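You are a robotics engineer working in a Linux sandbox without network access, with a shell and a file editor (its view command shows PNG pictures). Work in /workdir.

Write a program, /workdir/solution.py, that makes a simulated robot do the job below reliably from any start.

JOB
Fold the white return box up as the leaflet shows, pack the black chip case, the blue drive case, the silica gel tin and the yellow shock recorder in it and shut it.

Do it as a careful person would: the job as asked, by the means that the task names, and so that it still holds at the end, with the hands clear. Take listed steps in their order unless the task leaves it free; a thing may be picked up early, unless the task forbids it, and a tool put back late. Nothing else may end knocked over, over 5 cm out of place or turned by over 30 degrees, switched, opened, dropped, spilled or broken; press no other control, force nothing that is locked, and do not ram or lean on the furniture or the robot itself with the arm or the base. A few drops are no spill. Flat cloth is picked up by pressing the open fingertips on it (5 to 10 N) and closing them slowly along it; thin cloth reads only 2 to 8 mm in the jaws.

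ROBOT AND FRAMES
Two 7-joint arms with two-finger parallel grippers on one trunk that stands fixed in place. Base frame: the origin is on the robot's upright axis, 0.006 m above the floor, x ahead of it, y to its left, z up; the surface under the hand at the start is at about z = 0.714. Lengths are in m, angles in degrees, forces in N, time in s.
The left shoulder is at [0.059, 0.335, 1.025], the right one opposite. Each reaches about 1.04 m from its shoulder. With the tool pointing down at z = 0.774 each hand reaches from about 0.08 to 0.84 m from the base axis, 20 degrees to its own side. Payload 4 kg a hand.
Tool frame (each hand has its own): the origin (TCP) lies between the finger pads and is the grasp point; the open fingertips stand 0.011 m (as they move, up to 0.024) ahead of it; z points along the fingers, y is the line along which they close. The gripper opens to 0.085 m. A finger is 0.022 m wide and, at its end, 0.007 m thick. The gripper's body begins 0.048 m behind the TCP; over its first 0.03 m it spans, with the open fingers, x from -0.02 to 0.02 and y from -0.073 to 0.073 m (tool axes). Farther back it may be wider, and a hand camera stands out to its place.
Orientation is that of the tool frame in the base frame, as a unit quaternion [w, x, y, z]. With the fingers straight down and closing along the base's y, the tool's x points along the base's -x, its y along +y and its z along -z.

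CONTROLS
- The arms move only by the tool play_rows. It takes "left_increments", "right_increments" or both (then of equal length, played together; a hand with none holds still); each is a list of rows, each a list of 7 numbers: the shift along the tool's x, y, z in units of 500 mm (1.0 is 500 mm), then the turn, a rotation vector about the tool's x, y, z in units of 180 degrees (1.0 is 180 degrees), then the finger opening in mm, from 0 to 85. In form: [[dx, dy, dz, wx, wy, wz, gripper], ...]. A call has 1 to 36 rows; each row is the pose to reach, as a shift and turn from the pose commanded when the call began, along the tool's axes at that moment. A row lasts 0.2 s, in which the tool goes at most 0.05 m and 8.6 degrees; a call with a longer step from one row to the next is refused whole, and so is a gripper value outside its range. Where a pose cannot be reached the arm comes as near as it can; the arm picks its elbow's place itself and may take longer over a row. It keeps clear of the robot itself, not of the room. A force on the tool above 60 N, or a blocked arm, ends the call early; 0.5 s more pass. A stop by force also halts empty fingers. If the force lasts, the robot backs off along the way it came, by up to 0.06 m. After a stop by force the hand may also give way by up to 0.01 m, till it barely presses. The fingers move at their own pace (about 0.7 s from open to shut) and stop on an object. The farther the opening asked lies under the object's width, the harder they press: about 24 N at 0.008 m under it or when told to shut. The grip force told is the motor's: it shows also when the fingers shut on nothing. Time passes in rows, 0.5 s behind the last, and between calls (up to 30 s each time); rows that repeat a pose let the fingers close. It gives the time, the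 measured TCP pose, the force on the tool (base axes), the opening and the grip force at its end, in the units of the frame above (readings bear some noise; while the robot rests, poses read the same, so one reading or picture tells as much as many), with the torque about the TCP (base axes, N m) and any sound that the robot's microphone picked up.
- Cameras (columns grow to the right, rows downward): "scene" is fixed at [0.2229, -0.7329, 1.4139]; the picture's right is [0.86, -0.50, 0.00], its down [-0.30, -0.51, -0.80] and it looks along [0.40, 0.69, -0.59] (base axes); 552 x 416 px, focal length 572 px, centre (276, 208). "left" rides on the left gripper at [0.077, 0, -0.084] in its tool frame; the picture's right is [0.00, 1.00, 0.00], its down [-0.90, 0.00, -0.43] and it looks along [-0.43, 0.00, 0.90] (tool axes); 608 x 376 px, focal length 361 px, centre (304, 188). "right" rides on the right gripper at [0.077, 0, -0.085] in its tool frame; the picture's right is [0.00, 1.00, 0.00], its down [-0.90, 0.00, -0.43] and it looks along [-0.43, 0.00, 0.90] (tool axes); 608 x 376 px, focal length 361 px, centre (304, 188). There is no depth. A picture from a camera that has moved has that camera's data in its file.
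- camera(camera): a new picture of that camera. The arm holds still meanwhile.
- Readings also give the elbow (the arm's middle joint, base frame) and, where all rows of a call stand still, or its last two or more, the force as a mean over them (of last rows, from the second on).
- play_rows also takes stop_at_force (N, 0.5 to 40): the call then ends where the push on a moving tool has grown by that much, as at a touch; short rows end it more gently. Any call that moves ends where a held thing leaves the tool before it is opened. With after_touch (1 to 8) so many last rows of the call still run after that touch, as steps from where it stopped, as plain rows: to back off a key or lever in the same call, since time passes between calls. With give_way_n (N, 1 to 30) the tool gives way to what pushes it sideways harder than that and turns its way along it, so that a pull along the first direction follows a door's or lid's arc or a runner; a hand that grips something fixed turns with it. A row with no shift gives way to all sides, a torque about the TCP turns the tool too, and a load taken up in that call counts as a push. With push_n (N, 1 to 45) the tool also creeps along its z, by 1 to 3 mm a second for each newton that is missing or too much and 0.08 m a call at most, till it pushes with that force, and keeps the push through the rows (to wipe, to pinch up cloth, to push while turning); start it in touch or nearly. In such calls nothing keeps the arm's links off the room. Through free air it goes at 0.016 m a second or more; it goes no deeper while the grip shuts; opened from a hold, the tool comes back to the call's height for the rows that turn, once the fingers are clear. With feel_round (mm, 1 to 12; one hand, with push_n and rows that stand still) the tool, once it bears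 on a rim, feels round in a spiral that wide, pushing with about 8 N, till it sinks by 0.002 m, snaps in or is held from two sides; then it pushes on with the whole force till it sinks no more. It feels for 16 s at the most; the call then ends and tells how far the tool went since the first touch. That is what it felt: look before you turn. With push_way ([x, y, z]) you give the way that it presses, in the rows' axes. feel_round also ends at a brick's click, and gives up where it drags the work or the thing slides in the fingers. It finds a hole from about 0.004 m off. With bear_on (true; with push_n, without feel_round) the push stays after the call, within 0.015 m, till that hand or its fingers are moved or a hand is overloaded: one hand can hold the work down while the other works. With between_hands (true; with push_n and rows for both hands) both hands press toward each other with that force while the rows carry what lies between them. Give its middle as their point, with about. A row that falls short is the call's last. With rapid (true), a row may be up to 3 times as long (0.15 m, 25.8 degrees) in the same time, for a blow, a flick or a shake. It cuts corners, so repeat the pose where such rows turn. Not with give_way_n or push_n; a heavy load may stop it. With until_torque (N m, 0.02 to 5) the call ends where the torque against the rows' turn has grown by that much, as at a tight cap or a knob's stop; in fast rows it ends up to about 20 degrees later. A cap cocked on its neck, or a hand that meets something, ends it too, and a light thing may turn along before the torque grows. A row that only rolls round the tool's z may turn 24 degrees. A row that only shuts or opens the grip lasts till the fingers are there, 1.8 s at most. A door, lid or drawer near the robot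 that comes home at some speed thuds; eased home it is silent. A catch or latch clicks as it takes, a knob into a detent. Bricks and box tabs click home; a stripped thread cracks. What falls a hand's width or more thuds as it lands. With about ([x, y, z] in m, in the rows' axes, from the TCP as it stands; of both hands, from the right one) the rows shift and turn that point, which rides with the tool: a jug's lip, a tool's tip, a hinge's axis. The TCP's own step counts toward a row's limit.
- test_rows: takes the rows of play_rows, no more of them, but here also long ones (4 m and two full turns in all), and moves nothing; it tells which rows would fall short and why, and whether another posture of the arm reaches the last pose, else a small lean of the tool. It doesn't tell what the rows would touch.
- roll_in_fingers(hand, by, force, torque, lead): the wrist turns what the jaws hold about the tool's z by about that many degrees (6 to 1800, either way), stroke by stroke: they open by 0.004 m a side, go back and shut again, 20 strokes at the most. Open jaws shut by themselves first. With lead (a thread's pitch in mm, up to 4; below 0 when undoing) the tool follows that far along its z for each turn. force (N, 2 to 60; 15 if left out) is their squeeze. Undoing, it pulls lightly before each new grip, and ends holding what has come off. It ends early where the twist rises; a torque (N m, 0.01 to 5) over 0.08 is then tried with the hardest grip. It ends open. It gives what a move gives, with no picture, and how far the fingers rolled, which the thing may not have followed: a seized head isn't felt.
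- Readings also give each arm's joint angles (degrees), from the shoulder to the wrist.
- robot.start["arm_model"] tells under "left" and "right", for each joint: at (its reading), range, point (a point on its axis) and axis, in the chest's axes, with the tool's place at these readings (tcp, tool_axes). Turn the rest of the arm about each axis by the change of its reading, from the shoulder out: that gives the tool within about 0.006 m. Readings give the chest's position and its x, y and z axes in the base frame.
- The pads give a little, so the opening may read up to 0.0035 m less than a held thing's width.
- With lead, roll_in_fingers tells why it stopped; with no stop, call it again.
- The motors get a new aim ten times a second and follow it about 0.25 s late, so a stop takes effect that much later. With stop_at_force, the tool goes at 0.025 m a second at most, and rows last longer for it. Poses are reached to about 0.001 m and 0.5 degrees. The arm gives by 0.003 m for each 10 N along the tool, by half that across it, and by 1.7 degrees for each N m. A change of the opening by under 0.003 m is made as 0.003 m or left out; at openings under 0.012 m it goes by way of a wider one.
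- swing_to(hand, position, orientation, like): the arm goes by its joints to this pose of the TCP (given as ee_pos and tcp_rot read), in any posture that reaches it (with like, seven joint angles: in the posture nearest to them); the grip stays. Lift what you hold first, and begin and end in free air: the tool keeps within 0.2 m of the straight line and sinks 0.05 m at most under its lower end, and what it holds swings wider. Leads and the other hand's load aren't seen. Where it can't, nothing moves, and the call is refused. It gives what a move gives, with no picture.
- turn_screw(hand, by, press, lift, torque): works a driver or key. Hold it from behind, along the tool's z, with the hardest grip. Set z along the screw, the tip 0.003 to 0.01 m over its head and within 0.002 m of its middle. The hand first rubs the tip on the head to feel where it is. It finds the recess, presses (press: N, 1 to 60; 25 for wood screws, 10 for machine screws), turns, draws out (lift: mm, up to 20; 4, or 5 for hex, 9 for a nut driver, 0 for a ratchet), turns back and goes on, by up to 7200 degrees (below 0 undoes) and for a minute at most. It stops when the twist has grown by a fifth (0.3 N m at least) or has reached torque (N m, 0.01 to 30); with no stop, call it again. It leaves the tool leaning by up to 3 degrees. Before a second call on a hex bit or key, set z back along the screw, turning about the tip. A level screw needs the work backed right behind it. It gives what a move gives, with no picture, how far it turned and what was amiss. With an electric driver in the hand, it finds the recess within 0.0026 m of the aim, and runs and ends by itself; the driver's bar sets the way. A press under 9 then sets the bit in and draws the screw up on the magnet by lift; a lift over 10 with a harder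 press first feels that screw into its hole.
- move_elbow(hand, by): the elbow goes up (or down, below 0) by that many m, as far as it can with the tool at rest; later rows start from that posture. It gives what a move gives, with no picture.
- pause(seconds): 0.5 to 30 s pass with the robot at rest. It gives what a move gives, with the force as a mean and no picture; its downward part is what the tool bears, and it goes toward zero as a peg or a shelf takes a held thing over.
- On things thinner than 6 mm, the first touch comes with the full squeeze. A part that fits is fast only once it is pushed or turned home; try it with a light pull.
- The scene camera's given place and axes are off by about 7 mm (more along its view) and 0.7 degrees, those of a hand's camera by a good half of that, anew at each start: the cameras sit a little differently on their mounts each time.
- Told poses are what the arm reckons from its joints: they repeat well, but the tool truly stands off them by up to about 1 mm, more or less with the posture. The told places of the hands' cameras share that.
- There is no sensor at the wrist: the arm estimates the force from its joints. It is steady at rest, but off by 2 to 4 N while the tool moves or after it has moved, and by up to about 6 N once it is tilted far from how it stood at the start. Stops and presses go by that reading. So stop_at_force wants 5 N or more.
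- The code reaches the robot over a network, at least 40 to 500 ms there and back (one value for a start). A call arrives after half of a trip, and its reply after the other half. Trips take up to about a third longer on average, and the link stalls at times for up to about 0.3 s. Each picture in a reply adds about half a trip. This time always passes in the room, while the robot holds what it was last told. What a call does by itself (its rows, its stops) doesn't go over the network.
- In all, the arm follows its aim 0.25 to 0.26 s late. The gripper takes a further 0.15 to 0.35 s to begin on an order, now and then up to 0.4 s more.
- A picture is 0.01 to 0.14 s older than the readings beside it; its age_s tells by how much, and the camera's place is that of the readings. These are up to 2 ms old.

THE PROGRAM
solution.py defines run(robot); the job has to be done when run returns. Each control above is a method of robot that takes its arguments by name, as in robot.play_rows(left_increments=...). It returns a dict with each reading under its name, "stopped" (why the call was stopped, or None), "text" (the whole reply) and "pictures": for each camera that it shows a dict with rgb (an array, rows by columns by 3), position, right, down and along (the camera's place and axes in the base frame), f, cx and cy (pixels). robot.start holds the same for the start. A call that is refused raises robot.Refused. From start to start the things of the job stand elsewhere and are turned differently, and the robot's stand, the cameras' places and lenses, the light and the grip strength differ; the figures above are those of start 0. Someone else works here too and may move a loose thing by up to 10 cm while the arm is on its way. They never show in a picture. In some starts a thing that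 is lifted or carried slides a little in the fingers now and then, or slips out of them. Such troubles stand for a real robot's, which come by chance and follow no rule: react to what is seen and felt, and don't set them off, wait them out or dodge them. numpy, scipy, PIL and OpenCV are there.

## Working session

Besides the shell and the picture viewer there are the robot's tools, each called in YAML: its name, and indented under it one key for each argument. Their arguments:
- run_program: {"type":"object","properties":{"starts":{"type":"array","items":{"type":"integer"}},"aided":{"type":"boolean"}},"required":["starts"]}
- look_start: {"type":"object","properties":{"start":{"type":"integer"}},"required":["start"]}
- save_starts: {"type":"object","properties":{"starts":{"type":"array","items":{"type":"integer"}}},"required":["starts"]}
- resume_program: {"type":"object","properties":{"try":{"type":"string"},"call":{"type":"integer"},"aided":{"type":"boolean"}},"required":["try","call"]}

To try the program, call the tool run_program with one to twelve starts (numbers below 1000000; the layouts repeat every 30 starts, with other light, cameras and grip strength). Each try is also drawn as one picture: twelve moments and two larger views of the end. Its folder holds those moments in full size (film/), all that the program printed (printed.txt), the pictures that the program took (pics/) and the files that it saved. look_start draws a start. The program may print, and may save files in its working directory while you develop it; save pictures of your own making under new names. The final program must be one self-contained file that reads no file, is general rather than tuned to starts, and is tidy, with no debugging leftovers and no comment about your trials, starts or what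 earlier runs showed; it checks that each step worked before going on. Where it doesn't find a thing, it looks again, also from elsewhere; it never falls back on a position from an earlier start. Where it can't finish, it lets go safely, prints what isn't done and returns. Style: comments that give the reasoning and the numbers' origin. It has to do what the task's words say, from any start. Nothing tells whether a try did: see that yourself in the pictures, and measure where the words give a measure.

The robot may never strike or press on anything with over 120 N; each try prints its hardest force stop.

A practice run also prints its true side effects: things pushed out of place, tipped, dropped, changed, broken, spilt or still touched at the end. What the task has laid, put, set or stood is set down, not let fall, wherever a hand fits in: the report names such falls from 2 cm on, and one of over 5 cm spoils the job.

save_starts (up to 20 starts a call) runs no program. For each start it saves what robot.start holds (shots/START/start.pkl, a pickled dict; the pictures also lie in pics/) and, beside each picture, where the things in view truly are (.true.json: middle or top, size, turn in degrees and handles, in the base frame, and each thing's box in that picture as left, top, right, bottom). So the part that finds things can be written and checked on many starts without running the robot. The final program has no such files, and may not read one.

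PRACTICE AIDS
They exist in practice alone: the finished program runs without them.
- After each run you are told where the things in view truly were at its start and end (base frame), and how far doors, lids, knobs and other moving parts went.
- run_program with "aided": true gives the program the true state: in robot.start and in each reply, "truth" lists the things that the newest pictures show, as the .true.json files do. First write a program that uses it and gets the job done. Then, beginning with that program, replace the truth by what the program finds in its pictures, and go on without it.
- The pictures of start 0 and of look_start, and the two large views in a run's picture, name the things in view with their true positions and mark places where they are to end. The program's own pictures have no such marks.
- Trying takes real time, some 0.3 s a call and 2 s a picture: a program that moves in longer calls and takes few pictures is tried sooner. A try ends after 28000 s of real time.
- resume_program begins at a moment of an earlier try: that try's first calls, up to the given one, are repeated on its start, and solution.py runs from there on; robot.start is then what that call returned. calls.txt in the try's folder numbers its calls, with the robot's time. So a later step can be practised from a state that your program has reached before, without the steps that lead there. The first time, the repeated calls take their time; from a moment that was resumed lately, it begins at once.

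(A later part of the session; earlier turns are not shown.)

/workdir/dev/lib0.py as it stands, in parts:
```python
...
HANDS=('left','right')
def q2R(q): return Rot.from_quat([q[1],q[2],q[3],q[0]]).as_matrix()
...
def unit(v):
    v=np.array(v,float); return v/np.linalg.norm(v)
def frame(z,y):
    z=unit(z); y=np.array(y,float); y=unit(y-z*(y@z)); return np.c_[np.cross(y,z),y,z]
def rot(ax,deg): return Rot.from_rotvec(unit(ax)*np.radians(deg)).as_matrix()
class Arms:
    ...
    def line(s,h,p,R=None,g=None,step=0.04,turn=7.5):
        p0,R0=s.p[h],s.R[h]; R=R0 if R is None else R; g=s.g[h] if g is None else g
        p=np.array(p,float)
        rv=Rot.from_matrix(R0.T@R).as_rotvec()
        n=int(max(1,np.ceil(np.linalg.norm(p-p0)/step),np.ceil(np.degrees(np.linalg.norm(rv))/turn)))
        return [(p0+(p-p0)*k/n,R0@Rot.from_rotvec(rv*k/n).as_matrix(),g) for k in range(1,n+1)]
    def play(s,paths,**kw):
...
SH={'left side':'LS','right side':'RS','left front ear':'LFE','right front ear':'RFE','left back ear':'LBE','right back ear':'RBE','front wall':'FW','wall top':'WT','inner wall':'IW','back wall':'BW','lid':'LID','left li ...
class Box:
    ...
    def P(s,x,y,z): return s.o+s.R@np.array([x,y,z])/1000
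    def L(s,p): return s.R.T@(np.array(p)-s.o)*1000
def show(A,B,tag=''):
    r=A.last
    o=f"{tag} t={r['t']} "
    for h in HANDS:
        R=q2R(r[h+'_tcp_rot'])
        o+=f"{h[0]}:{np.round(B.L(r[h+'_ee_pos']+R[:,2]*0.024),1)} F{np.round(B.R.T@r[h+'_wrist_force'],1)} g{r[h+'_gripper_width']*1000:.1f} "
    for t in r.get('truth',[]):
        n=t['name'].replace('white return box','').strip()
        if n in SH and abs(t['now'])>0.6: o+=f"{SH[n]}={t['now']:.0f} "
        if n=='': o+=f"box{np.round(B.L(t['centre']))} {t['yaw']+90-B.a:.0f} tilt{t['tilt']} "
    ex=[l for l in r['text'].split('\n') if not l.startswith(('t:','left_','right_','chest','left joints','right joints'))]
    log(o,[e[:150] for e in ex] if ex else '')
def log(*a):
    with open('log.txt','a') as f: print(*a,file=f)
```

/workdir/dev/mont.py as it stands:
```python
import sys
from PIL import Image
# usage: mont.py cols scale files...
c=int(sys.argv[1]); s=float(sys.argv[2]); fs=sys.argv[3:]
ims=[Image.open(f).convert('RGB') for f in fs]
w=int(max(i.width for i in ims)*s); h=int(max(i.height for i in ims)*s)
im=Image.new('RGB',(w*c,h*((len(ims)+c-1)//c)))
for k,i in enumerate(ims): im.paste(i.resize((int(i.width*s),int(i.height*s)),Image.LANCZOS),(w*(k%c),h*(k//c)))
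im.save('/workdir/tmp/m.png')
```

```bash
cd /workdir; d=$(ls -d runs/* | tail -1); cat $d/log.txt; python3 dev/mont.py 2 1 $(ls $d/pics/*.png | tail -4)
```

```text
left [ 0 70 15] is [-0.  69.8 15.4] t=2.0 l:[-0.  69.8 15.4] F[0.6 0.8 0.2] g0.0 r:[  37.1 -400.8  219.1] F[ 0.2 -0.  -1.1] g85.3 box[0. 0. 2.] 0 tilt0  
left [ 0 70 -3] is [ 0.9 70.1  3.4] t=3.3 l:[ 0.9 70.1  3.4] F[-2.   1.5 12.2] g0.0 r:[  37.  -400.7  219.2] F[ 0.2 -0.  -1.2] g85.3 box[-0. -1.  2.] 0 tilt0  
right [   0 -160  100] is [  -1.  -159.4   99.6] t=5.5 l:[ 0.9 70.   3.3] F[-2.   1.2 12.1] g0.0 r:[  -0.9 -134.2   99.6] F[ 0.8 -0.8 -0.5] g50.4 box[-0. -1.  2.] 0 tilt0  
right [   0 -160    6] is [  -0.3 -160.7    5.8] t=6.8 l:[ 0.9 70.   3.3] F[-2.   1.7 12.6] g0.0 r:[  -0.2 -135.4    5.9] F[-0.1  0.8  0.3] g50.4 box[-0. -1.  2.] 0 tilt0  
right [   0 -160    2] is [  -0.4 -160.4    1.7] t=7.6 l:[ 0.9 70.   3.3] F[-1.9  1.6 12.6] g0.0 r:[  -0.3 -135.1    1.8] F[ 0.   1.  -0.7] g50.4 box[-0. -1.  2.] 0 tilt0  
right [   0 -160    1] is [  -0.6 -160.7    1.2] t=8.4 l:[ 1.  70.   3.3] F[-1.8  1.6 12.4] g0.0 r:[  -0.5 -135.4    1.3] F[-0.1  1.4  0. ] g50.0 box[-0. -1.  2.] 0 tilt0  
right [   0 -160    0] is [  -0.6 -160.7    1.1] t=9.2 l:[ 1.  70.   3.3] F[-1.8  1.5 12.5] g0.0 r:[  -0.5 -135.4    1.2] F[-0.2  1.3  1.7] g50.4 box[-0. -1.  2.] 0 tilt0  
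right [   0 -160   -1] is [  -0.6 -160.8    1.1] t=9.9 l:[ 1.  70.   3.3] F[-1.7  1.5 12.4] g0.0 r:[  -0.5 -135.5    1.1] F[-0.5  1.2  4.1] g50.4 box[-0. -1.  2.] 0 tilt0  
right [   0.  -155.     0.8] is [  -0.8 -155.3    1.2] t=11.2 l:[ 1.  70.   3.3] F[-1.9  1.4 12.4] g0.0 r:[  -0.7 -130.     1.2] F[ 0.7 -0.9  0.4] g50.4 box[-0. -1.  2.] 0 tilt0  
right [   0.  -153.     0.8] is [  -0.9 -152.5    1. ] t=12.0 l:[ 1.  69.9  3.3] F[-1.9  1.4 12.5] g0.0 r:[  -0.8 -127.3    1.1] F[ 0.3 -1.7 -0.1] g50.4 box[-0. -1.  2.] 0 tilt0  
right [   0.  -152.     0.8] is [  -0.8 -152.4    1.2] t=12.8 l:[ 1.  69.9  3.3] F[-1.7  1.6 12.5] g0.0 r:[  -0.7 -127.2    1.2] F[-0.2 -3.2  0. ] g50.4 box[-0. -1.  2.] 0 tilt0  
right [   0.  -151.     0.8] is [  -0.7 -152.3    1.2] t=13.7 l:[ 1.1 69.9  3.3] F[-1.8  1.5 12.4] g0.0 r:[  -0.6 -127.1    1.2] F[-0.3 -4.  -0.1] g50.8 box[-0. -1.  2.] 0 tilt0  
right [   0.  -150.     0.8] is [  -0.8 -152.2    1.2] t=14.5 l:[ 1.1 69.9  3.3] F[-1.8  1.3 12.5] g0.0 r:[  -0.6 -127.     1.2] F[ 0.3 -5.2 -0.2] g50.8 box[-0. -1.  2.] 0 tilt0  
right [   0.  -149.8    5.6] is [  -0.6 -152.3    5.2] t=15.6 l:[ 1.1 69.9  3.3] F[-1.7  1.5 12.6] g0.0 r:[  -0.4 -127.     5.2] F[ 1.  -3.5 -2.5] g50.8 box[-0. -1.  2.] 0 tilt0 RS=4  
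right [   0.  -149.2   10.1] is [   0.1 -149.2   10.3] t=16.8 l:[ 1.1 69.9  3.3] F[-1.6  1.5 12.5] g0.0 r:[   0.2 -123.9   10.4] F[ 0.   0.  -1.8] g50.4 box[-0. -1.  2.] 0 tilt0  
right [   0.  -146.9   18.7] is [  -0.6 -147.3   18.8] t=18.4 l:[ 1.1 69.9  3.3] F[-1.6  1.4 12.4] g0.0 r:[  -0.5 -122.1   18.9] F[ 0.2  0.1 -2.5] g50.4 box[-0. -1.  2.] 0 tilt0  
right [   0.  -143.1   26.9] is [   0.2 -142.9   27.4] t=19.9 l:[ 1.2 69.9  3.3] F[-1.6  1.3 12.3] g0.0 r:[   0.2 -117.6   27.5] F[ 0.8 -0.8 -1.1] g50.4 box[-0. -1.  2.] 0 tilt0  
right [   0 -160  100] is [  -0.3 -159.8  100.2] t=21.4 l:[ 1.2 69.9  3.3] F[-0.7  0.9 12.1] g0.0 r:[  -0.3 -135.2  105.5] F[ 0.1  0.6 -0.9] g50.0 box[-0. -1.  2.] 0 tilt0  
right [   0 -160    6] is [  -1.  -160.2    5.7] t=22.7 l:[ 1.2 69.9  3.3] F[-0.9  0.7 12.4] g0.0 r:[  -1.  -135.5   11. ] F[-0.5  1.2 -0.6] g50.4 box[-0. -1.  2.] 0 tilt0  
right [   0 -160    2] is [   0.  -160.5    2.3] t=23.4 l:[ 1.2 69.9  3.3] F[-0.8  0.8 12.3] g0.0 r:[   0.  -135.8    7.6] F[ 0.3  0.6 -0.2] g50.4 box[-0. -1.  2.] 0 tilt0  
right [   0 -160    1] is [  -0.3 -160.3    2.1] t=24.2 l:[ 1.2 69.9  3.3] F[-0.8  0.8 12.3] g0.0 r:[  -0.3 -135.6    7.4] F[1.3 0.3 1.8] g50.4 box[-0. -1.  2.] 0 tilt0  
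right [   0 -160    0] is [  -0.5 -160.6    1.8] t=25.0 l:[ 1.2 69.9  3.3] F[-0.7  0.9 12.4] g0.0 r:[  -0.5 -135.9    7.1] F[ 0.2 -0.1  4. ] g50.4 box[-0. -1.  2.] 0 tilt0  
right [   0.  -155.     1.5] is [  -1.3 -154.6    2.1] t=26.3 l:[ 1.2 69.9  3.3] F[-0.8  0.7 12. ] g0.0 r:[  -1.3 -129.9    7.3] F[ 1.6 -0.1 -0.6] g50.4 box[-0. -1.  2.] 0 tilt0  
right [   0.  -153.     1.5] is [  -0.9 -154.1    2.1] t=27.0 l:[ 1.2 69.8  3.3] F[-0.7  0.8 12.1] g0.0 r:[  -0.8 -129.4    7.3] F[ 0.5 -1.2  2.6] g50.4 box[-0. -1.  2.] 0 tilt0  
right [   0.  -152.     1.5] is [  -0.3 -153.     2.1] t=27.8 l:[ 1.2 69.8  3.3] F[-0.7  0.8 12.2] g0.0 r:[  -0.2 -128.3    7.3] F[-0.6 -2.1  1.9] g50.4 box[-0. -1.  2.] 0 tilt0  
right [   0.  -151.     1.5] is [  -0.5 -152.2    2.4] t=28.6 l:[ 1.2 69.8  3.3] F[-0.8  0.8 12.2] g0.0 r:[  -0.5 -127.5    7.7] F[ 1.6 -3.  -0.6] g50.4 box[-0. -1.  2.] 0 tilt0  
right [   0.  -150.     1.5] is [  -0.5 -152.     2.4] t=29.4 l:[ 1.2 69.8  3.3] F[-0.7  0.7 12.2] g0.0 r:[  -0.5 -127.3    7.5] F[ 0.7 -5.2  1.4] g50.8 box[-0. -1.  2.] 0 tilt0  
right [   0.  -149.8    6.3] is [  -0.5 -151.9    5.3] t=30.6 l:[ 1.2 69.8  3.3] F[-0.8  0.8 12.3] g0.0 r:[  -0.5 -127.2   10.4] F[ 1.2 -4.1 -2.5] g50.8 box[-0. -1.  2.] 0 tilt0 RS=4  
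right [   0.  -149.2   10.8] is [  -0.4 -148.5   11.7] t=31.7 l:[ 1.2 69.8  3.3] F[-0.7  0.7 12.1] g0.0 r:[  -0.4 -123.8   17. ] F[ 0.1 -0.3 -1.4] g50.4 box[-0. -1.  2.] 0 tilt0  
right [   0.  -146.9   19.5] is [  -0.4 -146.4   19.4] t=33.4 l:[ 1.2 69.8  3.3] F[-0.6  0.7 12.3] g0.0 r:[  -0.4 -121.7   24.7] F[ 1.   0.2 -1.9] g50.4 box[-0. -1.  2.] 0 tilt0  
right [   0.  -143.1   27.6] is [  -0.5 -143.1   27.5] t=34.9 l:[ 1.3 69.8  3.3] F[-0.6  0.7 12.2] g0.0 r:[  -0.5 -118.4   32.8] F[-0.1  0.9 -2.6] g50.4 box[-0. -1.  2.] 0 tilt0  
right [   0 -160  100] is [  -0.5 -160.6  100.7] t=36.0 l:[ 1.3 69.8  3.3] F[-0.5  1.2 11.6] g0.0 r:[  -0.5 -138.1  112.2] F[ 1.1  1.3 -1.5] g50.0 box[-0. -1.  2.] 0 tilt0  
right [   0 -160    6] is [  -0.9 -160.3    5.5] t=37.2 l:[ 1.3 69.8  3.3] F[-0.8  0.9 12.2] g0.0 r:[  -0.9 -137.8   17. ] F[0.3 0.8 0.6] g50.4 box[-0. -1.  2.] 0 tilt0  
right [   0 -160    2] is [  -1.  -159.9    3. ] t=38.0 l:[ 1.3 69.8  3.3] F[-0.7  0.8 12.1] g0.0 r:[  -1.  -137.4   14.5] F[-0.5  0.4  4. ] g50.4 box[-0. -1.  2.] 0 tilt0  
right [   0.  -155.     2.7] is [   0.2 -155.8    3.4] t=39.3 l:[ 1.3 69.8  3.3] F[-0.6  0.8 12. ] g0.0 r:[   0.2 -133.3   14.9] F[ 0.7 -2.8  2.2] g50.4 box[-0. -1.  2.] 0 tilt0  
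right [   0.  -153.     2.7] is [  -0.1 -153.9    3.6] t=40.1 l:[ 1.3 69.8  3.3] F[-0.7  1.  12.2] g0.0 r:[  -0.2 -131.4   15.1] F[ 1.  -2.9  2.2] g50.4 box[-0. -1.  2.] 0 tilt0  
right [   0.  -152.     2.7] is [  -0.5 -152.9    3.7] t=40.9 l:[ 1.3 69.8  3.3] F[-0.7  1.  12.5] g0.0 r:[  -0.5 -130.4   15.2] F[ 0.6 -2.2  2.1] g50.4 box[-0. -1.  2.] 0 tilt0  
right [   0.  -151.     2.7] is [  -0.4 -152.5    3.7] t=41.6 l:[ 1.3 69.8  3.3] F[-0.5  0.8 12.2] g0.0 r:[  -0.4 -130.    15.2] F[ 0.9 -2.8  3.4] g50.4 box[-0. -1.  2.] 0 tilt0  
right [   0.  -150.     2.7] is [  -0.4 -151.1    3.9] t=42.4 l:[ 1.3 69.7  3.3] F[-0.6  1.  12.4] g0.0 r:[  -0.4 -128.6   15.4] F[ 0.9 -2.8  2.5] g50.4 box[-0. -1.  2.] 0 tilt0  
right [   0.  -149.8    7.5] is [  -0.5 -150.1    7.5] t=43.6 l:[ 1.3 69.7  3.3] F[-0.7  0.9 12.2] g0.0 r:[  -0.5 -127.6   19. ] F[ 0.2 -0.2 -1.1] g50.4 box[ 1. -1.  2.] 0 tilt0  
right [   0.  -149.2   11.9] is [   0.1 -150.2   11.9] t=44.8 l:[ 1.4 69.7  3.3] F[-0.6  0.8 12.1] g0.0 r:[   0.1 -127.7   23.4] F[ 0.2  1.3 -0.7] g50.4 box[ 1. -1.  2.] 0 tilt0  
right [   0.  -146.9   20.6] is [  -0.6 -147.1   20.9] t=46.4 l:[ 1.4 69.7  3.4] F[-0.8  0.8 12.4] g0.0 r:[  -0.6 -124.6   32.4] F[ 1.1  0.7 -2.9] g50.4 box[ 1. -1.  2.] 0 tilt0  
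right [   0.  -143.1   28.7] is [  -0.6 -143.3   28.4] t=47.9 l:[ 1.4 69.7  3.4] F[-0.6  0.8 12.3] g0.0 r:[  -0.6 -120.8   39.9] F[ 1.2 -0.6 -1.4] g50.4 box[ 1. -1.  2.] 0 tilt0  
right [   0 -130   22] is [  -0.4 -129.7   22.4] t=49.2 l:[ 1.4 69.7  3.4] F[-0.6  0.7 12.2] g0.0 r:[  -0.4 -107.3   33.9] F[ 1.  -1.5  0.2] g85.3 box[ 1. -1.  2.] 0 tilt0  
right [   0. -131.   28.] is [  -0.  -130.9   27.6] t=50.4 l:[ 1.4 69.7  3.4] F[-0.6  0.6 12.3] g0.0 r:[ -0.1 -88.7  41.4] F[ 0.5 -0.8 -1.1] g85.3 box[ 1. -1.  2.] 0 tilt0  
right [   0. -176.   28.] is [   0.1 -176.7   28.5] t=52.0 l:[ 1.4 69.7  3.4] F[-0.6  0.7 12.4] g0.0 r:[   0.1 -134.5   42.3] F[-0.9  2.  -1.1] g85.3 box[ 1. -1.  2.] 0 tilt0  
right [   0.  -119.2   28. ] is [  -0.5 -119.4   27.8] t=53.7 l:[ 1.4 69.7  3.4] F[-0.6  0.5 12.2] g0.0 r:[ -0.6 -77.2  41.6] F[ 1.3 -0.2 -0.8] g85.3 box[ 1. -1.  2.] 0 tilt0  
right [   0.  -164.2   28. ] is [  -0.4 -164.9   28.4] t=55.3 l:[ 1.4 69.7  3.4] F[-0.5  0.7 12.1] g0.0 r:[  -0.4 -122.6   42.2] F[ 0.3  1.6 -0.4] g85.3 box[ 1. -1.  2.] 0 tilt0  
right [   0. -103.   28.] is [   0.  -102.9   27.7] t=57.3 l:[ 1.3 69.8  3.3] F[-0.5  0.5 12. ] g0.0 r:[  0.  -60.7  41.5] F[ 0.7 -0.7 -1.1] g85.3 box[ 1. -1.  2.] 0 tilt0  
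right [   0. -148.   28.] is [  -0.2 -148.2   27.9] t=58.9 l:[ 1.3 69.8  3.3] F[-0.5  0.7 12.3] g0.0 r:[  -0.3 -105.9   41.7] F[ 0.9  1.1 -1.1] g85.3 box[ 1. -1.  2.] 0 tilt0  
right [  0.  -95.5  28. ] is [ -0.3 -95.3  28.5] t=60.6 l:[ 1.4 69.8  3.3] F[-0.4  0.4 11.8] g0.0 r:[ -0.4 -53.1  42.3] F[ 1.4  0.4 -0.1] g85.3 box[ 1. -1.  2.] 0 tilt0  
right [   0.  -140.5   28. ] is [  -1.1 -141.6   27.9] t=62.2 l:[ 1.4 69.8  3.3] F[-0.4  0.5 12.2] g0.0 r:[ -1.  -99.4  41.7] F[ 0.9  2.1 -0.6] g85.3 box[ 1. -1.  2.] 0 tilt0  
right [  0.  -86.8  28. ] is [ -0.9 -86.2  28.4] t=64.2 l:[ 1.4 69.8  3.3] F[-0.4  0.6 12.1] g0.0 r:[ -1.  -43.9  42.2] F[ 0.4 -1.3 -0.9] g85.3 box[ 1. -1.  2.] 0 tilt0  
right [   0.  -131.8   28. ] is [  -0.7 -131.8   28.4] t=65.8 l:[ 1.4 69.8  3.3] F[-0.4  0.6 12.2] g0.0 r:[ -0.8 -89.6  42.2] F[ 0.4  2.4 -0.9] g85.3 box[ 1. -1.  2.] 0 tilt0  
right [  0. -75.  28.] is [ -0.4 -74.6  27.6] t=67.6 l:[ 1.4 69.8  3.3] F[-0.3  0.4 11.9] g0.0 r:[ -0.5 -32.3  41.4] F[ 1.  -0.5 -1. ] g85.3 box[ 1. -1.  2.] 0 tilt0  
right [   0. -120.   28.] is [  -0.8 -120.    28. ] t=69.3 l:[ 1.4 69.8  3.3] F[-0.3  0.6 12.3] g0.0 r:[ -0.8 -77.8  41.8] F[ 1.5  1.8 -1. ] g85.3 box[ 1. -1.  2.] 0 tilt0  
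 t=75.1 l:[ 1.5 69.7  3.3] F[-0.4  0.5 12. ] g0.0 r:[ -0.5 -78.   41.8] F[ 1.4  1.6 -0.5] g85.3 box[ 1. -1.  2.] 0 tilt0  
 t=80.8 l:[ 1.5 69.7  3.3] F[-0.2  0.4 12.1] g0.0 r:[ -0.5 -78.1  41.8] F[ 1.3  1.7 -0.5] g85.3 box[ 1. -1.  2.] 0 tilt0  
```

View /workdir/tmp/m.png

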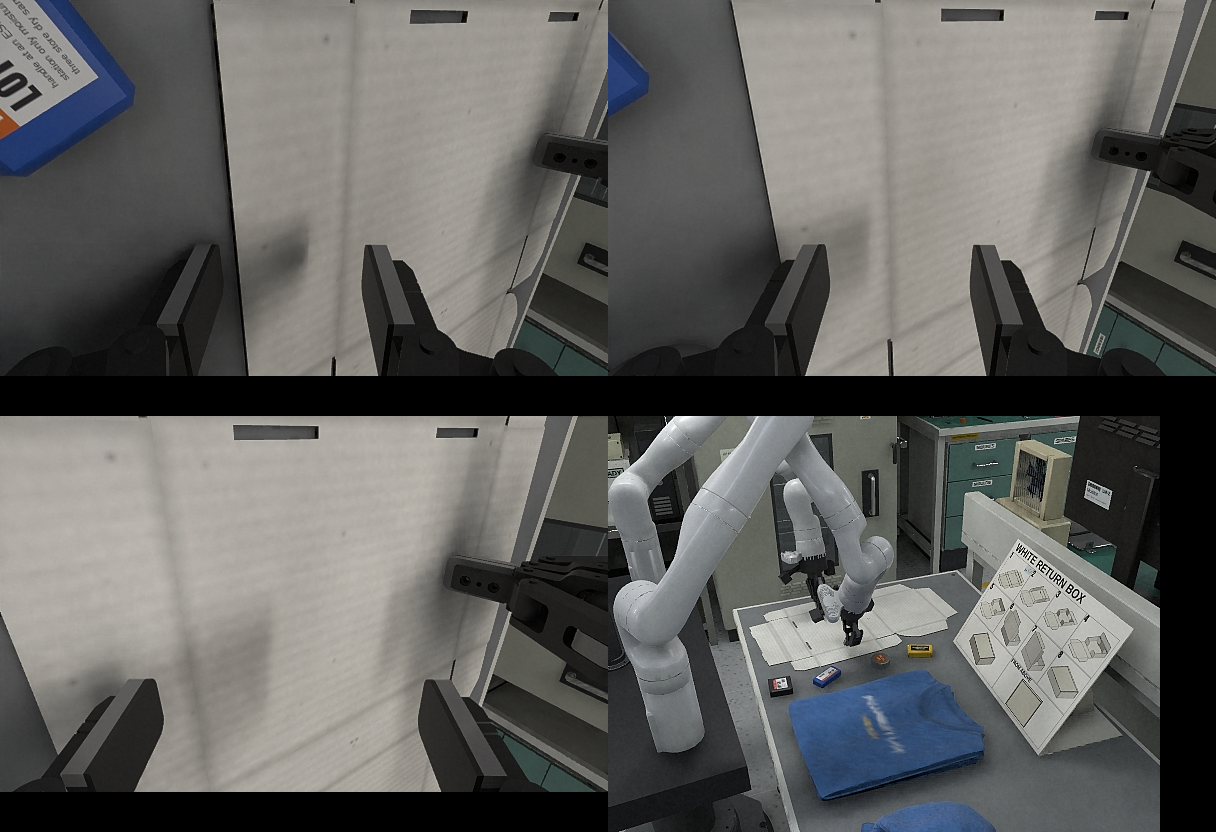

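```bash
cd /workdir; python3 - <<'EOF'
s=open('dev/lib0.py').read()
i=s.index('def show(')
s=s[:i]+'''
def log(*a):
    with open('log.txt','a') as f: print(*a,file=f)
def v(a,n=0): return '['+' '.join(f'{x:.{n}f}' for x in a)+']'
def tipz(g): return float(np.interp(g,[0,20,35,50,65,75,85],[24,23.8,22.7,20.7,17.5,14.7,11]))
def pad(side,g): return np.array([0,side*g/2,tipz(g)])
D=frame([0,0,-1],[0,1,0])
X,Y,Z=np.eye(3)
class Dev:
    def __init__(s,robot,B=None):
        s.robot=robot; s.A=Arms(robot); s.B=B or Box(robot.start['truth']); s.off={h:pad(0,0) for h in HANDS}
    def at(s,h): return s.B.L(s.A.last[h+'_ee_pos']+q2R(s.A.last[h+'_tcp_rot'])@s.off[h]/1000)
    def F(s,h): return s.B.R.T@s.A.last[h+'_wrist_force']
    def ang(s,n): return ([t['now'] for t in s.A.last['truth'] if SH.get(t['name'][17:])==n]+[None])[0]
    def show(s,tag='',hs=HANDS):
        r=s.A.last; o=f"{r['t']:.0f}s {tag} "
        for h in hs: o+=f"{h[0]}:{v(s.at(h),1)} F{v(s.F(h))} g{r[h+'_gripper_width']*1000:.0f} "
        for t in r.get('truth',[]):
            n=t['name'].replace('white return box','').strip()
            if n in SH and abs(t['now'])>0.6: o+=f"{SH[n]}={t['now']:.0f} "
            if n=='': o+=f"box{v(s.B.L(t['centre']))}{t['yaw']+90-s.B.a:.0f}/{t['tilt']} "
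        ex=[l[:110] for l in r['text'].split('\\n') if not l.startswith(('t:','left_','right_','chest','left joints','right joints'))]
        log(o,ex if ex else '')
    def path(s,h,wps,step=40,turn=7.5):
        A=s.A; keep=A.p[h],A.R[h],A.g[h]; out=[]
        for w in wps:
            if not isinstance(w,tuple): w=(w,)
            xyz,R,g,off=(w+(None,)*3)[:4]
            R=A.R[h] if R is None else s.B.R@R
            if off is not None: s.off[h]=np.array(off,float)
            out+=A.line(h,s.B.P(*xyz)-R@s.off[h]/1000,R,g,step/1000,turn)
            A.p[h],A.R[h],A.g[h]=out[-1]
        A.p[h],A.R[h],A.g[h]=keep
        return out
    def go(s,h,*wps,step=40,turn=7.5,tag='',**kw):
        s.A.play({h:s.path(h,wps,step,turn)},**kw); s.show(tag,[h])
    def both(s,l,r,step=40,tag='',**kw):
        s.A.play({'left':s.path('left',l,step),'right':s.path('right',r,step)},**kw); s.show(tag)
    def cam(s,*cs):
        for c in cs: s.robot.camera(camera=c)
    def wait(s,t): s.A.last=s.robot.pause(seconds=t); s.show('wait',[])
def cs(a): return np.cos(np.radians(a))
def sn(a): return np.sin(np.radians(a))
'''
open('dev/lib0.py','w').write(s)
EOF
cat > dev/e2.py <<'EOF'
def run(robot):
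    d=Dev(robot)
    d.both([([0,70,15],rot(X,-15)@D,0)],[([0,-160,100],rot(X,8)@D,50,pad(-1,50)),[0,-158,8]])
    d.both([[0,70,-10]],[[0,-158,0]],step=5)
    d.cam('right')
    d.go('right',[0,-146,0.3],step=3)
    d.go('right',*[[0,-101.5-44.5*cs(a),1.2+44.5*sn(a)] for a in range(5,31,5)])
    d.go('right',*[[0,-101.5-44.5*cs(a),1.2+44.5*sn(a)] for a in range(35,61,5)])
    d.cam('right')
    d.go('right',[0,-150,60],([0,-165,60],D,85,pad(-1,85)))
    d.wait(5)
    if d.ang('RS')<10: return
    d.go('right',[0,-165,5],step=10)
    d.go('right',[0,-145,5],[0,-140,20],step=10)
    for a in [75,90,105,120,135]:
        z=28
        y=-101.5-1.5/sn(a)-(z-1.5)*cs(a)/sn(a)
        d.go('right',([0,y,z],rot(X,min(0,90-a)*0)@D),step=10)
        d.go('right',[0,y-65,z],step=10)
    d.cam('right','scene')
    d.wait(5);d.wait(10)
EOF
cat dev/lib0.py dev/e2.py > solution.py
```

```text
(no output)
```

run_program:
  starts: [7]
  aided: true

```text
start 7: the program ran to its end; ended at 17 s after 9 calls; force stops 0; side effects: rb box is still touched; picture: runs/006_start7/film.png
truly, at the start (base frame, m): white return box middle [0.472, -0.026, 0.712], turned -88.0 degrees; black chip case middle [0.285, -0.227, 0.719], turned 82.0 degrees; white return box inside top [0.474, -0.026, 0.713], turned -88.0 degrees; blue drive case middle [0.394, -0.236, 0.719], turned -150.0 degrees; silica gel tin middle [0.53, -0.228, 0.719], turned -90.0 degrees; yellow shock recorder middle [0.636, -0.23, 0.719], turned 154.0 degrees; folded blue t-shirt middle [0.446, -0.462, 0.74], turned -92.0 degrees; folded blue t-shirt middle [0.464, -0.458, 0.719], turned -95.0 degrees; white return box front wall middle [0.36, -0.03, 0.712], turned to -0.0 degrees (shut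 90.0, open 0.0); white return box wall top middle [0.331, -0.031, 0.712], turned to -0.0 degrees (shut 90.0, open 0.0); white return box inner wall middle [0.302, -0.032, 0.712], turned to -0.0 degrees (shut 90.0, open 0.0); white return box left front ear middle [0.355, 0.097, 0.712], turned to -0.0 degrees (shut 90.0, open 0.0); white return box left side middle [0.467, 0.101, 0.712], turned to 0.0 degrees (shut 90.0, open 0.0); white return box right front ear middle [0.364, -0.157, 0.712], turned to -0.0 degrees (shut 90.0, open 0.0); return box leaflet middle [0.807, -0.439, 0.843], turned -96.0 degrees; white return box right side middle [0.476, -0.153, 0.712], turned to 0.0 degrees (shut 90.0, open 0.0)
truly, at the end (base frame, m): white return box middle [0.472, -0.027, 0.712], turned -88.0 degrees; black chip case middle [0.285, -0.227, 0.719], turned 82.0 degrees; white return box inside top [0.474, -0.027, 0.713], turned -88.0 degrees; blue drive case middle [0.394, -0.236, 0.719], turned -150.0 degrees; silica gel tin middle [0.53, -0.228, 0.719], turned -90.0 degrees; yellow shock recorder middle [0.636, -0.23, 0.719], turned 154.0 degrees; white return box left side middle [0.468, 0.1, 0.712], turned to 0.0 degrees (shut 90.0, open 0.0); white return box right side middle [0.477, -0.154, 0.712], turned to 0.1 degrees (shut 90.0, open 0.0); white return box left back ear middle [0.58, 0.104, 0.712], turned to 0.0 degrees (shut 90.0, open 0.0); white return box left front ear middle [0.355, 0.096, 0.712], turned to -0.0 degrees (shut 90.0, open 0.0); white return box right front ear middle [0.364, -0.157, 0.712], turned to 0.0 degrees (shut 90.0, open 0.0); white return box right back ear middle [0.588, -0.15, 0.712], turned to 0.0 degrees (shut 90.0,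 open 0.0); white return box back wall middle [0.584, -0.023, 0.712], turned to 0.0 degrees (shut 90.0, open 0.0); white return box front wall middle [0.36, -0.031, 0.712], turned to 0.0 degrees (shut 90.0, open 0.0); white return box wall top middle [0.331, -0.031, 0.712], turned to -0.0 degrees (shut 90.0, open 0.0); white return box inner wall middle [0.303, -0.032, 0.712], turned to -0.0 degrees (shut 90.0, open 0.0)
truly, parts that move: white return box front wall turns from 90 (shut) to 0 (open) degrees: -0 at the start, -0 to -0 on the way, 0 at the end; white return box wall top turns from 90 (shut) to 0 (open) degrees: -0 at the start, -0 to -0 on the way, -0 at the end; white return box inner wall turns from 90 (shut) to 0 (open) degrees: -0 at the start, -0 to -0 on the way, -0 at the end; white return box left front ear turns from 90 (shut) to 0 (open) degrees: -0 at the start, -0 to -0 on the way, -0 at the end; white return box left side turns from 90 (shut) to 0 (open) degrees: 0 at the start, 0 to 0 on the way, 0 at the end; white return box right front ear turns from 90 (shut) to 0 (open) degrees: -0 at the start, -0 to -0 on the way, 0 at the end; white return box right side turns from 90 (shut) to 0 (open) degrees: 0 at the start, 0 to 0.1 on the way, 0.1 at the end; white return box right back ear turns from 90 (shut) to 0 (open) degrees: 0 at the start, 0 to 0 on the way, 0 at the end
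```

```bash
cd /workdir; d=$(ls -d runs/* | tail -1); cat $d/log.txt; python3 dev/mont.py 2 1 $(ls $d/pics/*.png | tail -4)
```

```text
3s  l:[-0.3 69.7 15.2] F[1 1 -0] g0 r:[-0.5 -158.6 7.7] F[1 2 0] g50 box[0 0 2]0/0  
4s  l:[0.3 69.3 3.0] F[-7 7 27] g0 r:[-0.3 -158.2 0.5] F[1 2 3] g50 box[0 0 2]0/0  
6s  r:[-0.4 -151.8 0.7] F[1 -9 1] g52 box[0 0 2]0/0  
8s  r:[0.2 -140.2 23.6] F[-0 -0 -2] g50 box[0 0 2]0/0  
10s  r:[0.2 -123.8 40.7] F[-0 -0 -2] g50 box[0 0 2]0/0  
12s  r:[-0.7 -164.9 60.4] F[0 -0 -0] g85 box[-0 -1 2]0/0  
17s wait box[-0 -1 2]0/0  
```

```bash
cd /workdir; cat > dev/e2.py <<'EOF'
def run(robot):
    d=Dev(robot)
    d.both([([0,70,15],rot(X,-15)@D,0)],[([0,-160,100],rot(X,8)@D,50,pad(-1,50)),[0,-158,8]])
    d.both([[0,70,-13]],[[0,-158,3]],step=5)
    for tilt,g,r,z in [(8,50,42,0.3),(8,85,42,0.3),(20,85,42,1.7),(4,85,38,0.)]:
        log('tilt',tilt,g,r)
        d.go('right',([0,-158,15],rot(X,tilt)@D,g,pad(-1,g)))
        d.go('right',[0,-157,z],step=4)
        d.go('right',[0,-101.5-r,z],step=3)
        for a in [3,6,9,12,16,20,25,30,40,50,60]:
            d.go('right',[0,-101.5-r*cs(a),z+1+r*sn(a)],tag=a)
            if a>3 and d.ang('RS')<a/3: break
        d.cam('right')
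        if d.ang('RS')>20: break
    d.go('right',[0,-150,60],([0,-165,60],D,85,pad(-1,85)))
    d.wait(2)
EOF
cat dev/lib0.py dev/e2.py > solution.py
```

```text
(no output)
```

run_program:
  starts: [7]
  aided: true

```text
start 7: the program ran to its end; ended at 22 s after 19 calls; force stops 0; side effects: rb box is still touched; picture: runs/007_start7/film.png
truly, at the start (base frame, m): white return box middle [0.472, -0.026, 0.712], turned -88.0 degrees; black chip case middle [0.285, -0.227, 0.719], turned 82.0 degrees; white return box inside top [0.474, -0.026, 0.713], turned -88.0 degrees; blue drive case middle [0.394, -0.236, 0.719], turned -150.0 degrees; silica gel tin middle [0.53, -0.228, 0.719], turned -90.0 degrees; yellow shock recorder middle [0.636, -0.23, 0.719], turned 154.0 degrees; folded blue t-shirt middle [0.446, -0.462, 0.74], turned -92.0 degrees; folded blue t-shirt middle [0.464, -0.458, 0.719], turned -95.0 degrees; white return box front wall middle [0.36, -0.03, 0.712], turned to -0.0 degrees (shut 90.0, open 0.0); white return box wall top middle [0.331, -0.031, 0.712], turned to -0.0 degrees (shut 90.0, open 0.0); white return box inner wall middle [0.302, -0.032, 0.712], turned to -0.0 degrees (shut 90.0, open 0.0); white return box left front ear middle [0.355, 0.097, 0.712], turned to -0.0 degrees (shut 90.0, open 0.0); white return box left side middle [0.467, 0.101, 0.712], turned to 0.0 degrees (shut 90.0, open 0.0); white return box right front ear middle [0.364, -0.157, 0.712], turned to -0.0 degrees (shut 90.0, open 0.0); return box leaflet middle [0.807, -0.439, 0.843], turned -96.0 degrees; white return box right side middle [0.476, -0.153, 0.712], turned to 0.0 degrees (shut 90.0, open 0.0)
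truly, at the end (base frame, m): white return box middle [0.473, -0.026, 0.712], turned -88.0 degrees; black chip case middle [0.285, -0.227, 0.719], turned 82.0 degrees; white return box inside top [0.474, -0.026, 0.713], turned -88.0 degrees; blue drive case middle [0.394, -0.236, 0.719], turned -150.0 degrees; silica gel tin middle [0.53, -0.228, 0.719], turned -90.0 degrees; yellow shock recorder middle [0.636, -0.23, 0.719], turned 154.0 degrees; white return box left side middle [0.468, 0.101, 0.712], turned to 0.0 degrees (shut 90.0, open 0.0); white return box right side middle [0.477, -0.152, 0.721], turned to 21.0 degrees (shut 90.0, open 0.0); white return box left back ear middle [0.58, 0.104, 0.712], turned to 0.0 degrees (shut 90.0, open 0.0); white return box left front ear middle [0.356, 0.097, 0.712], turned to 0.0 degrees (shut 90.0, open 0.0); white return box right back ear middle [0.589, -0.148, 0.721], turned to 0.0 degrees (shut 90.0, open 0.0); white return box right front ear middle [0.365, -0.156, 0.721], turned to 0.0 degrees (shut 90.0, open 0.0); white return box back wall middle [0.585, -0.022, 0.712], turned to 0.0 degrees (shut 90.0, open 0.0); white return box front wall middle [0.361, -0.03, 0.712], turned to 0.0 degrees (shut 90.0, open 0.0); white return box wall top middle [0.332, -0.031, 0.712], turned to -0.0 degrees (shut 90.0, open 0.0); white return box inner wall middle [0.303, -0.032, 0.712], turned to -0.0 degrees (shut 90.0, open 0.0)
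truly, parts that move: white return box front wall turns from 90 (shut) to 0 (open) degrees: -0 at the start, -0 to -0 on the way, 0 at the end; white return box wall top turns from 90 (shut) to 0 (open) degrees: -0 at the start, -0 to -0 on the way, -0 at the end; white return box inner wall turns from 90 (shut) to 0 (open) degrees: -0 at the start, -0 to -0 on the way, -0 at the end; white return box left front ear turns from 90 (shut) to 0 (open) degrees: -0 at the start, -0 to -0 on the way, 0 at the end; white return box left side turns from 90 (shut) to 0 (open) degrees: 0 at the start, 0 to 0 on the way, 0 at the end; white return box right front ear turns from 90 (shut) to 0 (open) degrees: -0 at the start, -0 to -0 on the way, 0 at the end; white return box right side turns from 90 (shut) to 0 (open) degrees: 0 at the start, 0 to 50.5 on the way, 21 at the end; white return box right back ear turns from 90 (shut) to 0 (open) degrees: 0 at the start, 0 to 0 on the way, 0 at the end
```

```bash
cd /workdir; d=$(ls -d runs/* | tail -1); cat $d/log.txt; python3 dev/mont.py 2 1 $(ls $d/pics/*.png | tail -4)
```

```text
3s  l:[0.3 70.4 15.2] F[1 1 0] g0 r:[-0.7 -158.3 7.4] F[1 1 0] g50 box[0 0 2]0/0  
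5s  l:[0.3 69.3 2.9] F[-8 9 33] g0 r:[-0.7 -157.9 3.2] F[1 1 1] g50 box[0 0 2]0/0  
tilt 8 50 42
6s  r:[-0.6 -158.4 15.0] F[1 -0 -1] g50 box[0 0 2]0/0  
8s  r:[0.0 -156.6 1.0] F[-1 1 2] g50 box[-0 -1 2]0/0  
9s  r:[0.1 -151.6 0.5] F[-2 -10 3] g52 box[-0 -1 2]0/0  
10s 3 r:[0.1 -151.5 2.4] F[-0 -9 -1] g52 box[-0 -1 2]0/0 RS=2  
11s 6 r:[0.1 -151.3 4.1] F[-1 -10 -2] g52 box[-0 -1 2]0/0 RS=4  
12s 9 r:[0.4 -151.1 6.1] F[-1 -10 -3] g52 box[-0 -1 2]0/0 RS=6  
12s 12 r:[0.4 -150.6 8.3] F[-0 -10 -3] g52 box[0 0 2]0/0 RS=8  
13s 16 r:[0.5 -150.1 10.8] F[1 -11 -4] g52 box[0 0 2]0/0 RS=12  
14s 20 r:[0.7 -149.3 13.2] F[1 -12 -4] g52 box[0 0 2]0/0 RS=14  
15s 25 r:[0.5 -148.0 17.2] F[1 -11 -3] g52 box[0 0 2]0/0 RS=19  
16s 30 r:[0.8 -146.8 20.1] F[-1 -12 -2] g52 box[1 -0 2]0/0 RS=23  
16s 40 r:[0.6 -142.5 28.4] F[-1 -13 0] g52 box[1 -0 2]0/0 RS=33  
17s 50 r:[0.6 -137.7 34.1] F[0 -12 1] g52 box[1 -0 2]0/0 RS=41  
18s 60 r:[0.8 -131.7 39.9] F[-2 -13 6] g52 box[1 -0 2]0/0 RS=50  
19s  r:[0.2 -164.7 59.8] F[0 -1 0] g85 box[1 -0 2]0/0 RS=21  
22s wait box[1 -0 2]0/0 RS=21  
```

```bash
cd /workdir; cat > dev/e2.py <<'EOF'
def run(robot):
    d=Dev(robot)
    d.go('right',([0,-165,60],rot(X,25)@D,0,pad(0,0)+[0,7,0]))
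    d.go('right',[0,-160,10],step=20)
    d.go('right',[0,-145,12],[0,-135,25],step=10)
    for a in [70,90,105,120,135,150]:
        r=40
        P=lambda a:[0,-101.5-r*cs(a)-1.5*sn(a),1.5+r*sn(a)-1.5*cs(a)]
        a0=d.ang('RS')
        d.go('right',*[P(b) for b in np.linspace(a0,a+4,5)],tag=a)
        d.go('right',*[P(b) for b in np.linspace(a,a-55,4)])
    d.cam('right','scene')
    d.wait(5);d.wait(20)
EOF
cat dev/lib0.py dev/e2.py > solution.py
```

```text
(no output)
```

resume_program:
  try: "007_start7"
  call: 19
  aided: true

```text
start 7: the program ran to its end; ended at 70 s after 19 calls; force stops 0; side effects: rb box is still touched; rb box right side is still touched; picture: runs/008_start7/film.png
truly, at the start (base frame, m): white return box middle [0.472, -0.026, 0.712], turned -88.0 degrees; black chip case middle [0.285, -0.227, 0.719], turned 82.0 degrees; white return box inside top [0.474, -0.026, 0.713], turned -88.0 degrees; blue drive case middle [0.394, -0.236, 0.719], turned -150.0 degrees; silica gel tin middle [0.53, -0.228, 0.719], turned -90.0 degrees; yellow shock recorder middle [0.636, -0.23, 0.719], turned 154.0 degrees; folded blue t-shirt middle [0.446, -0.462, 0.74], turned -92.0 degrees; folded blue t-shirt middle [0.464, -0.458, 0.719], turned -95.0 degrees; white return box front wall middle [0.36, -0.03, 0.712], turned to -0.0 degrees (shut 90.0, open 0.0); white return box wall top middle [0.331, -0.031, 0.712], turned to -0.0 degrees (shut 90.0, open 0.0); white return box inner wall middle [0.302, -0.032, 0.712], turned to -0.0 degrees (shut 90.0, open 0.0); white return box left front ear middle [0.355, 0.097, 0.712], turned to -0.0 degrees (shut 90.0, open 0.0); white return box left side middle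 [0.467, 0.101, 0.712], turned to 0.0 degrees (shut 90.0, open 0.0); white return box right front ear middle [0.364, -0.157, 0.712], turned to -0.0 degrees (shut 90.0, open 0.0); return box leaflet middle [0.807, -0.439, 0.843], turned -96.0 degrees; white return box right side middle [0.476, -0.153, 0.712], turned to 0.0 degrees (shut 90.0, open 0.0)
truly, at the end (base frame, m): white return box middle [0.474, -0.027, 0.712], turned -88.0 degrees; black chip case middle [0.285, -0.227, 0.719], turned 82.0 degrees; white return box inside top [0.476, -0.027, 0.713], turned -88.0 degrees; blue drive case middle [0.394, -0.236, 0.719], turned -150.0 degrees; silica gel tin middle [0.477, -0.242, 0.719], turned -93.0 degrees; yellow shock recorder middle [0.636, -0.23, 0.719], turned 154.0 degrees; white return box right side middle [0.477, -0.126, 0.737], turned to 95.6 degrees (shut 90.0, open 0.0); white return box left side middle [0.47, 0.1, 0.712], turned to 0.0 degrees (shut 90.0, open 0.0); white return box right front ear middle [0.365, -0.131, 0.737], turned to -2.8 degrees (shut 90.0, open 0.0); white return box right back ear middle [0.589, -0.123, 0.737], turned to -2.8 degrees (shut 90.0, open 0.0); white return box left back ear middle [0.581, 0.104, 0.712], turned to 0.0 degrees (shut 90.0, open 0.0); white return box left front ear middle [0.357, 0.096, 0.712], turned to -0.0 degrees (shut 90.0, open 0.0); white return box back wall middle [0.586, -0.023, 0.712], turned to 0.0 degrees (shut 90.0, open 0.0); white return box front wall middle [0.362, -0.031, 0.712], turned to 0.0 degrees (shut 90.0, open 0.0); white return box wall top middle [0.333, -0.032, 0.712], turned to -0.0 degrees (shut 90.0, open 0.0); white return box inner wall middle [0.305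, -0.033, 0.712], turned to -0.0 degrees (shut 90.0, open 0.0)
truly, parts that move: white return box front wall turns from 90 (shut) to 0 (open) degrees: -0 at the start, -0 to -0 on the way, 0 at the end; white return box wall top turns from 90 (shut) to 0 (open) degrees: -0 at the start, -0 to -0 on the way, -0 at the end; white return box inner wall turns from 90 (shut) to 0 (open) degrees: -0 at the start, -0 to -0 on the way, -0 at the end; white return box left front ear turns from 90 (shut) to 0 (open) degrees: -0 at the start, -0 to -0 on the way, -0 at the end; white return box left side turns from 90 (shut) to 0 (open) degrees: 0 at the start, 0 to 0 on the way, 0 at the end; white return box right front ear turns from 90 (shut) to 0 (open) degrees: -0 at the start, -11 to -0 on the way, -2.8 at the end; white return box right side turns from 90 (shut) to 0 (open) degrees: 0 at the start, 0 to 141.2 on the way, 95.6 at the end; white return box right back ear turns from 90 (shut) to 0 (open) degrees: 0 at the start, -11 to 0 on the way, -2.8 at the end
```

```bash
cd /workdir; d=$(ls -d runs/* | tail -1); cat $d/log.txt; python3 dev/mont.py 2 1 $(ls $d/pics/*.png | tail -2)
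```

```text
23s  r:[-0.3 -164.5 60.6] F[1 1 -2] g0 box[0 0 2]0/0 RS=21  
24s  r:[-0.5 -160.8 9.8] F[-0 -0 -1] g0 box[0 0 2]0/0 RS=21  
26s  r:[-0.0 -141.9 26.7] F[-2 -12 2] g0 box[0 0 2]0/0 RS=41  
27s 70 r:[0.3 -117.1 43.1] F[-3 -7 6] g0 box[0 0 2]0/0 RS=75  
29s  r:[0.4 -150.1 12.8] F[-2 -12 8] g0 box[0 0 2]0/0 RS=23  
30s 90 r:[0.5 -101.7 45.7] F[-1 -4 6] g0 box[0 0 2]0/0 RS=92  
32s  r:[0.6 -140.9 27.6] F[-3 -9 9] g0 box[0 0 2]0/0 RS=42  
33s 105 r:[0.6 -90.5 43.8] F[1 -3 6] g0 box[0 0 2]0/0 RS=105  
35s  r:[0.7 -132.2 35.7] F[-2 -5 9] g0 box[0 0 2]0/0 RS=56  
36s 120 r:[0.8 -82.2 37.2] F[2 -3 3] g0 box[0 0 2]0/0 RS=119  
38s  r:[-0.6 -120.3 37.2] F[1 1 0] g0 box[0 0 2]0/0 RS=71  
39s 135 r:[-0.4 -73.5 30.4] F[-2 -5 3] g0 box[0 0 2]0/0 RS=135  
40s  r:[-0.0 -109.9 41.2] F[1 2 -1] g0 box[0 0 2]0/0 RS=83 RBE=-1 RFE=-1  
42s 150 r:[-0.2 -70.1 26.7] F[-2 -10 15] g0 box[0 0 2]0/0 RS=141 RFE=-11 RBE=-11  
43s  r:[-0.5 -100.0 41.5] F[-0 1 -0] g0 box[0 0 2]0/0 RS=95 RFE=-3 RBE=-3  
49s wait box[1 -1 2]0/0 RS=95 RFE=-3 RBE=-3  
70s wait box[1 -1 2]0/0 RS=96 RFE=-3 RBE=-3  
```

```bash
cd /workdir; cat > dev/prim.py <<'EOF'
def V(*a): return np.array(a,float)
def lean(o,deg,y=Y):
    o=unit(o); return frame(-Z*cs(deg)-o*sn(deg),y)
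def hold(d,h,xy,away,deg=22,y=Y,press=15,z=3):
    p=d.at(h)
    d.go(h,[p[0],p[1],max(p[2],90)],([*xy,90],lean(away,deg,y),0,pad(0,0)),[*xy,z+15])
    d.go(h,[*xy,z+2-press],step=6,tag='hold')
def park(d,h,xy,z=150):
    p=d.at(h); d.go(h,[p[0],p[1],max(p[2],z)],[*xy,z])
def fold(d,h,H,o,w,final,y,tilt=10,g=30,inter=10,name='',back=True):
    H=V(*H,1.5); o=unit(o)
    side=np.sign(o@y)
    P=lambda a,r: H+r*(o*cs(a)+Z*sn(a))
    p=d.at(h)
    d.go(h,[p[0],p[1],max(p[2],90)],(P(0,w+5)+88*Z,lean(o,tilt,y),g,pad(side,g)),P(0,w+5)+8*Z)
    d.go(h,P(0,w+5)-1.5*Z,P(0,w-inter)-1.5*Z,step=3,tag='scoop')
    d.go(h,*[P(a,w-inter) for a in np.arange(6,min(final,60)+1,6)],tag=name)
    if final>60:
        d.go(h,*[P(a,w-inter*0.8) for a in np.arange(66,100,6)],tag=name)
        d.go(h,*[P(a,w-inter*np.interp(a,[100,final+4],[0.7,0.3])) for a in np.linspace(102,final+4,7)],tag=name)
        d.go(h,*[P(a,w+np.interp(a,[final-60,final],[3,-2])) for a in np.linspace(final,final-60,7)],P(final-60,w+20),tag=name)
    else:
        d.go(h,P(final-10,w+3),P(final-20,w+15),step=6,tag=name)
def ear(d,h,sx,sy,final,R,r=42,z=33):
    H=V(83.3*sx,101.5*sy,z)
    def P(a,gap=0):
        u=V(sx*cs(a),-sy*sn(a),0); n=V(sx*sn(a),sy*cs(a),0)
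        return H+r*u+n*(1.5+gap+11*abs(n@R[:,0])+12*abs(n@R[:,1]))
    p=d.at(h)
    d.go(h,[p[0],p[1],max(p[2],90)],(P(0,15)+57*Z,R,0,pad(0,0)),P(0,15))
    d.go(h,*[P(a) for a in np.linspace(0,final,14)],tag='ear')
    d.go(h,*[P(a) for a in np.linspace(final,final-65,6)],P(final-65)+50*Z,tag='ear')
def B7():
    B=Box([{'name':'white return box','centre':[0.472,-0.026,0.712],'foot_top_z':[0.71,0.713],'yaw':-88}]); return B
EOF
cat > dev/e2.py <<'EOF'
def run(robot):
    d=Dev(robot,B7())
    hold(d,'left',[0,50],Y,25)
    fold(d,'right',[0,-101.5],-Y,51,135,Y)
    park(d,'right',[0,-200]); park(d,'left',[0,200])
    hold(d,'right',[0,-40],-Y,25)
    fold(d,'left',[0,101.5],Y,51,135,Y)
    d.cam('scene')
    ear(d,'left',-1,1,130,D)
    ear(d,'left',1,1,135,D)
    park(d,'left',[0,200]);park(d,'right',[0,-200])
    hold(d,'left',[0,40],Y,25)
    ear(d,'right',-1,-1,130,D)
    ear(d,'right',1,-1,135,D)
    park(d,'right',[-50,-150])
    d.cam('right','scene')
EOF
cat dev/lib0.py dev/prim.py dev/e2.py > solution.py
```

```text
(no output)
```

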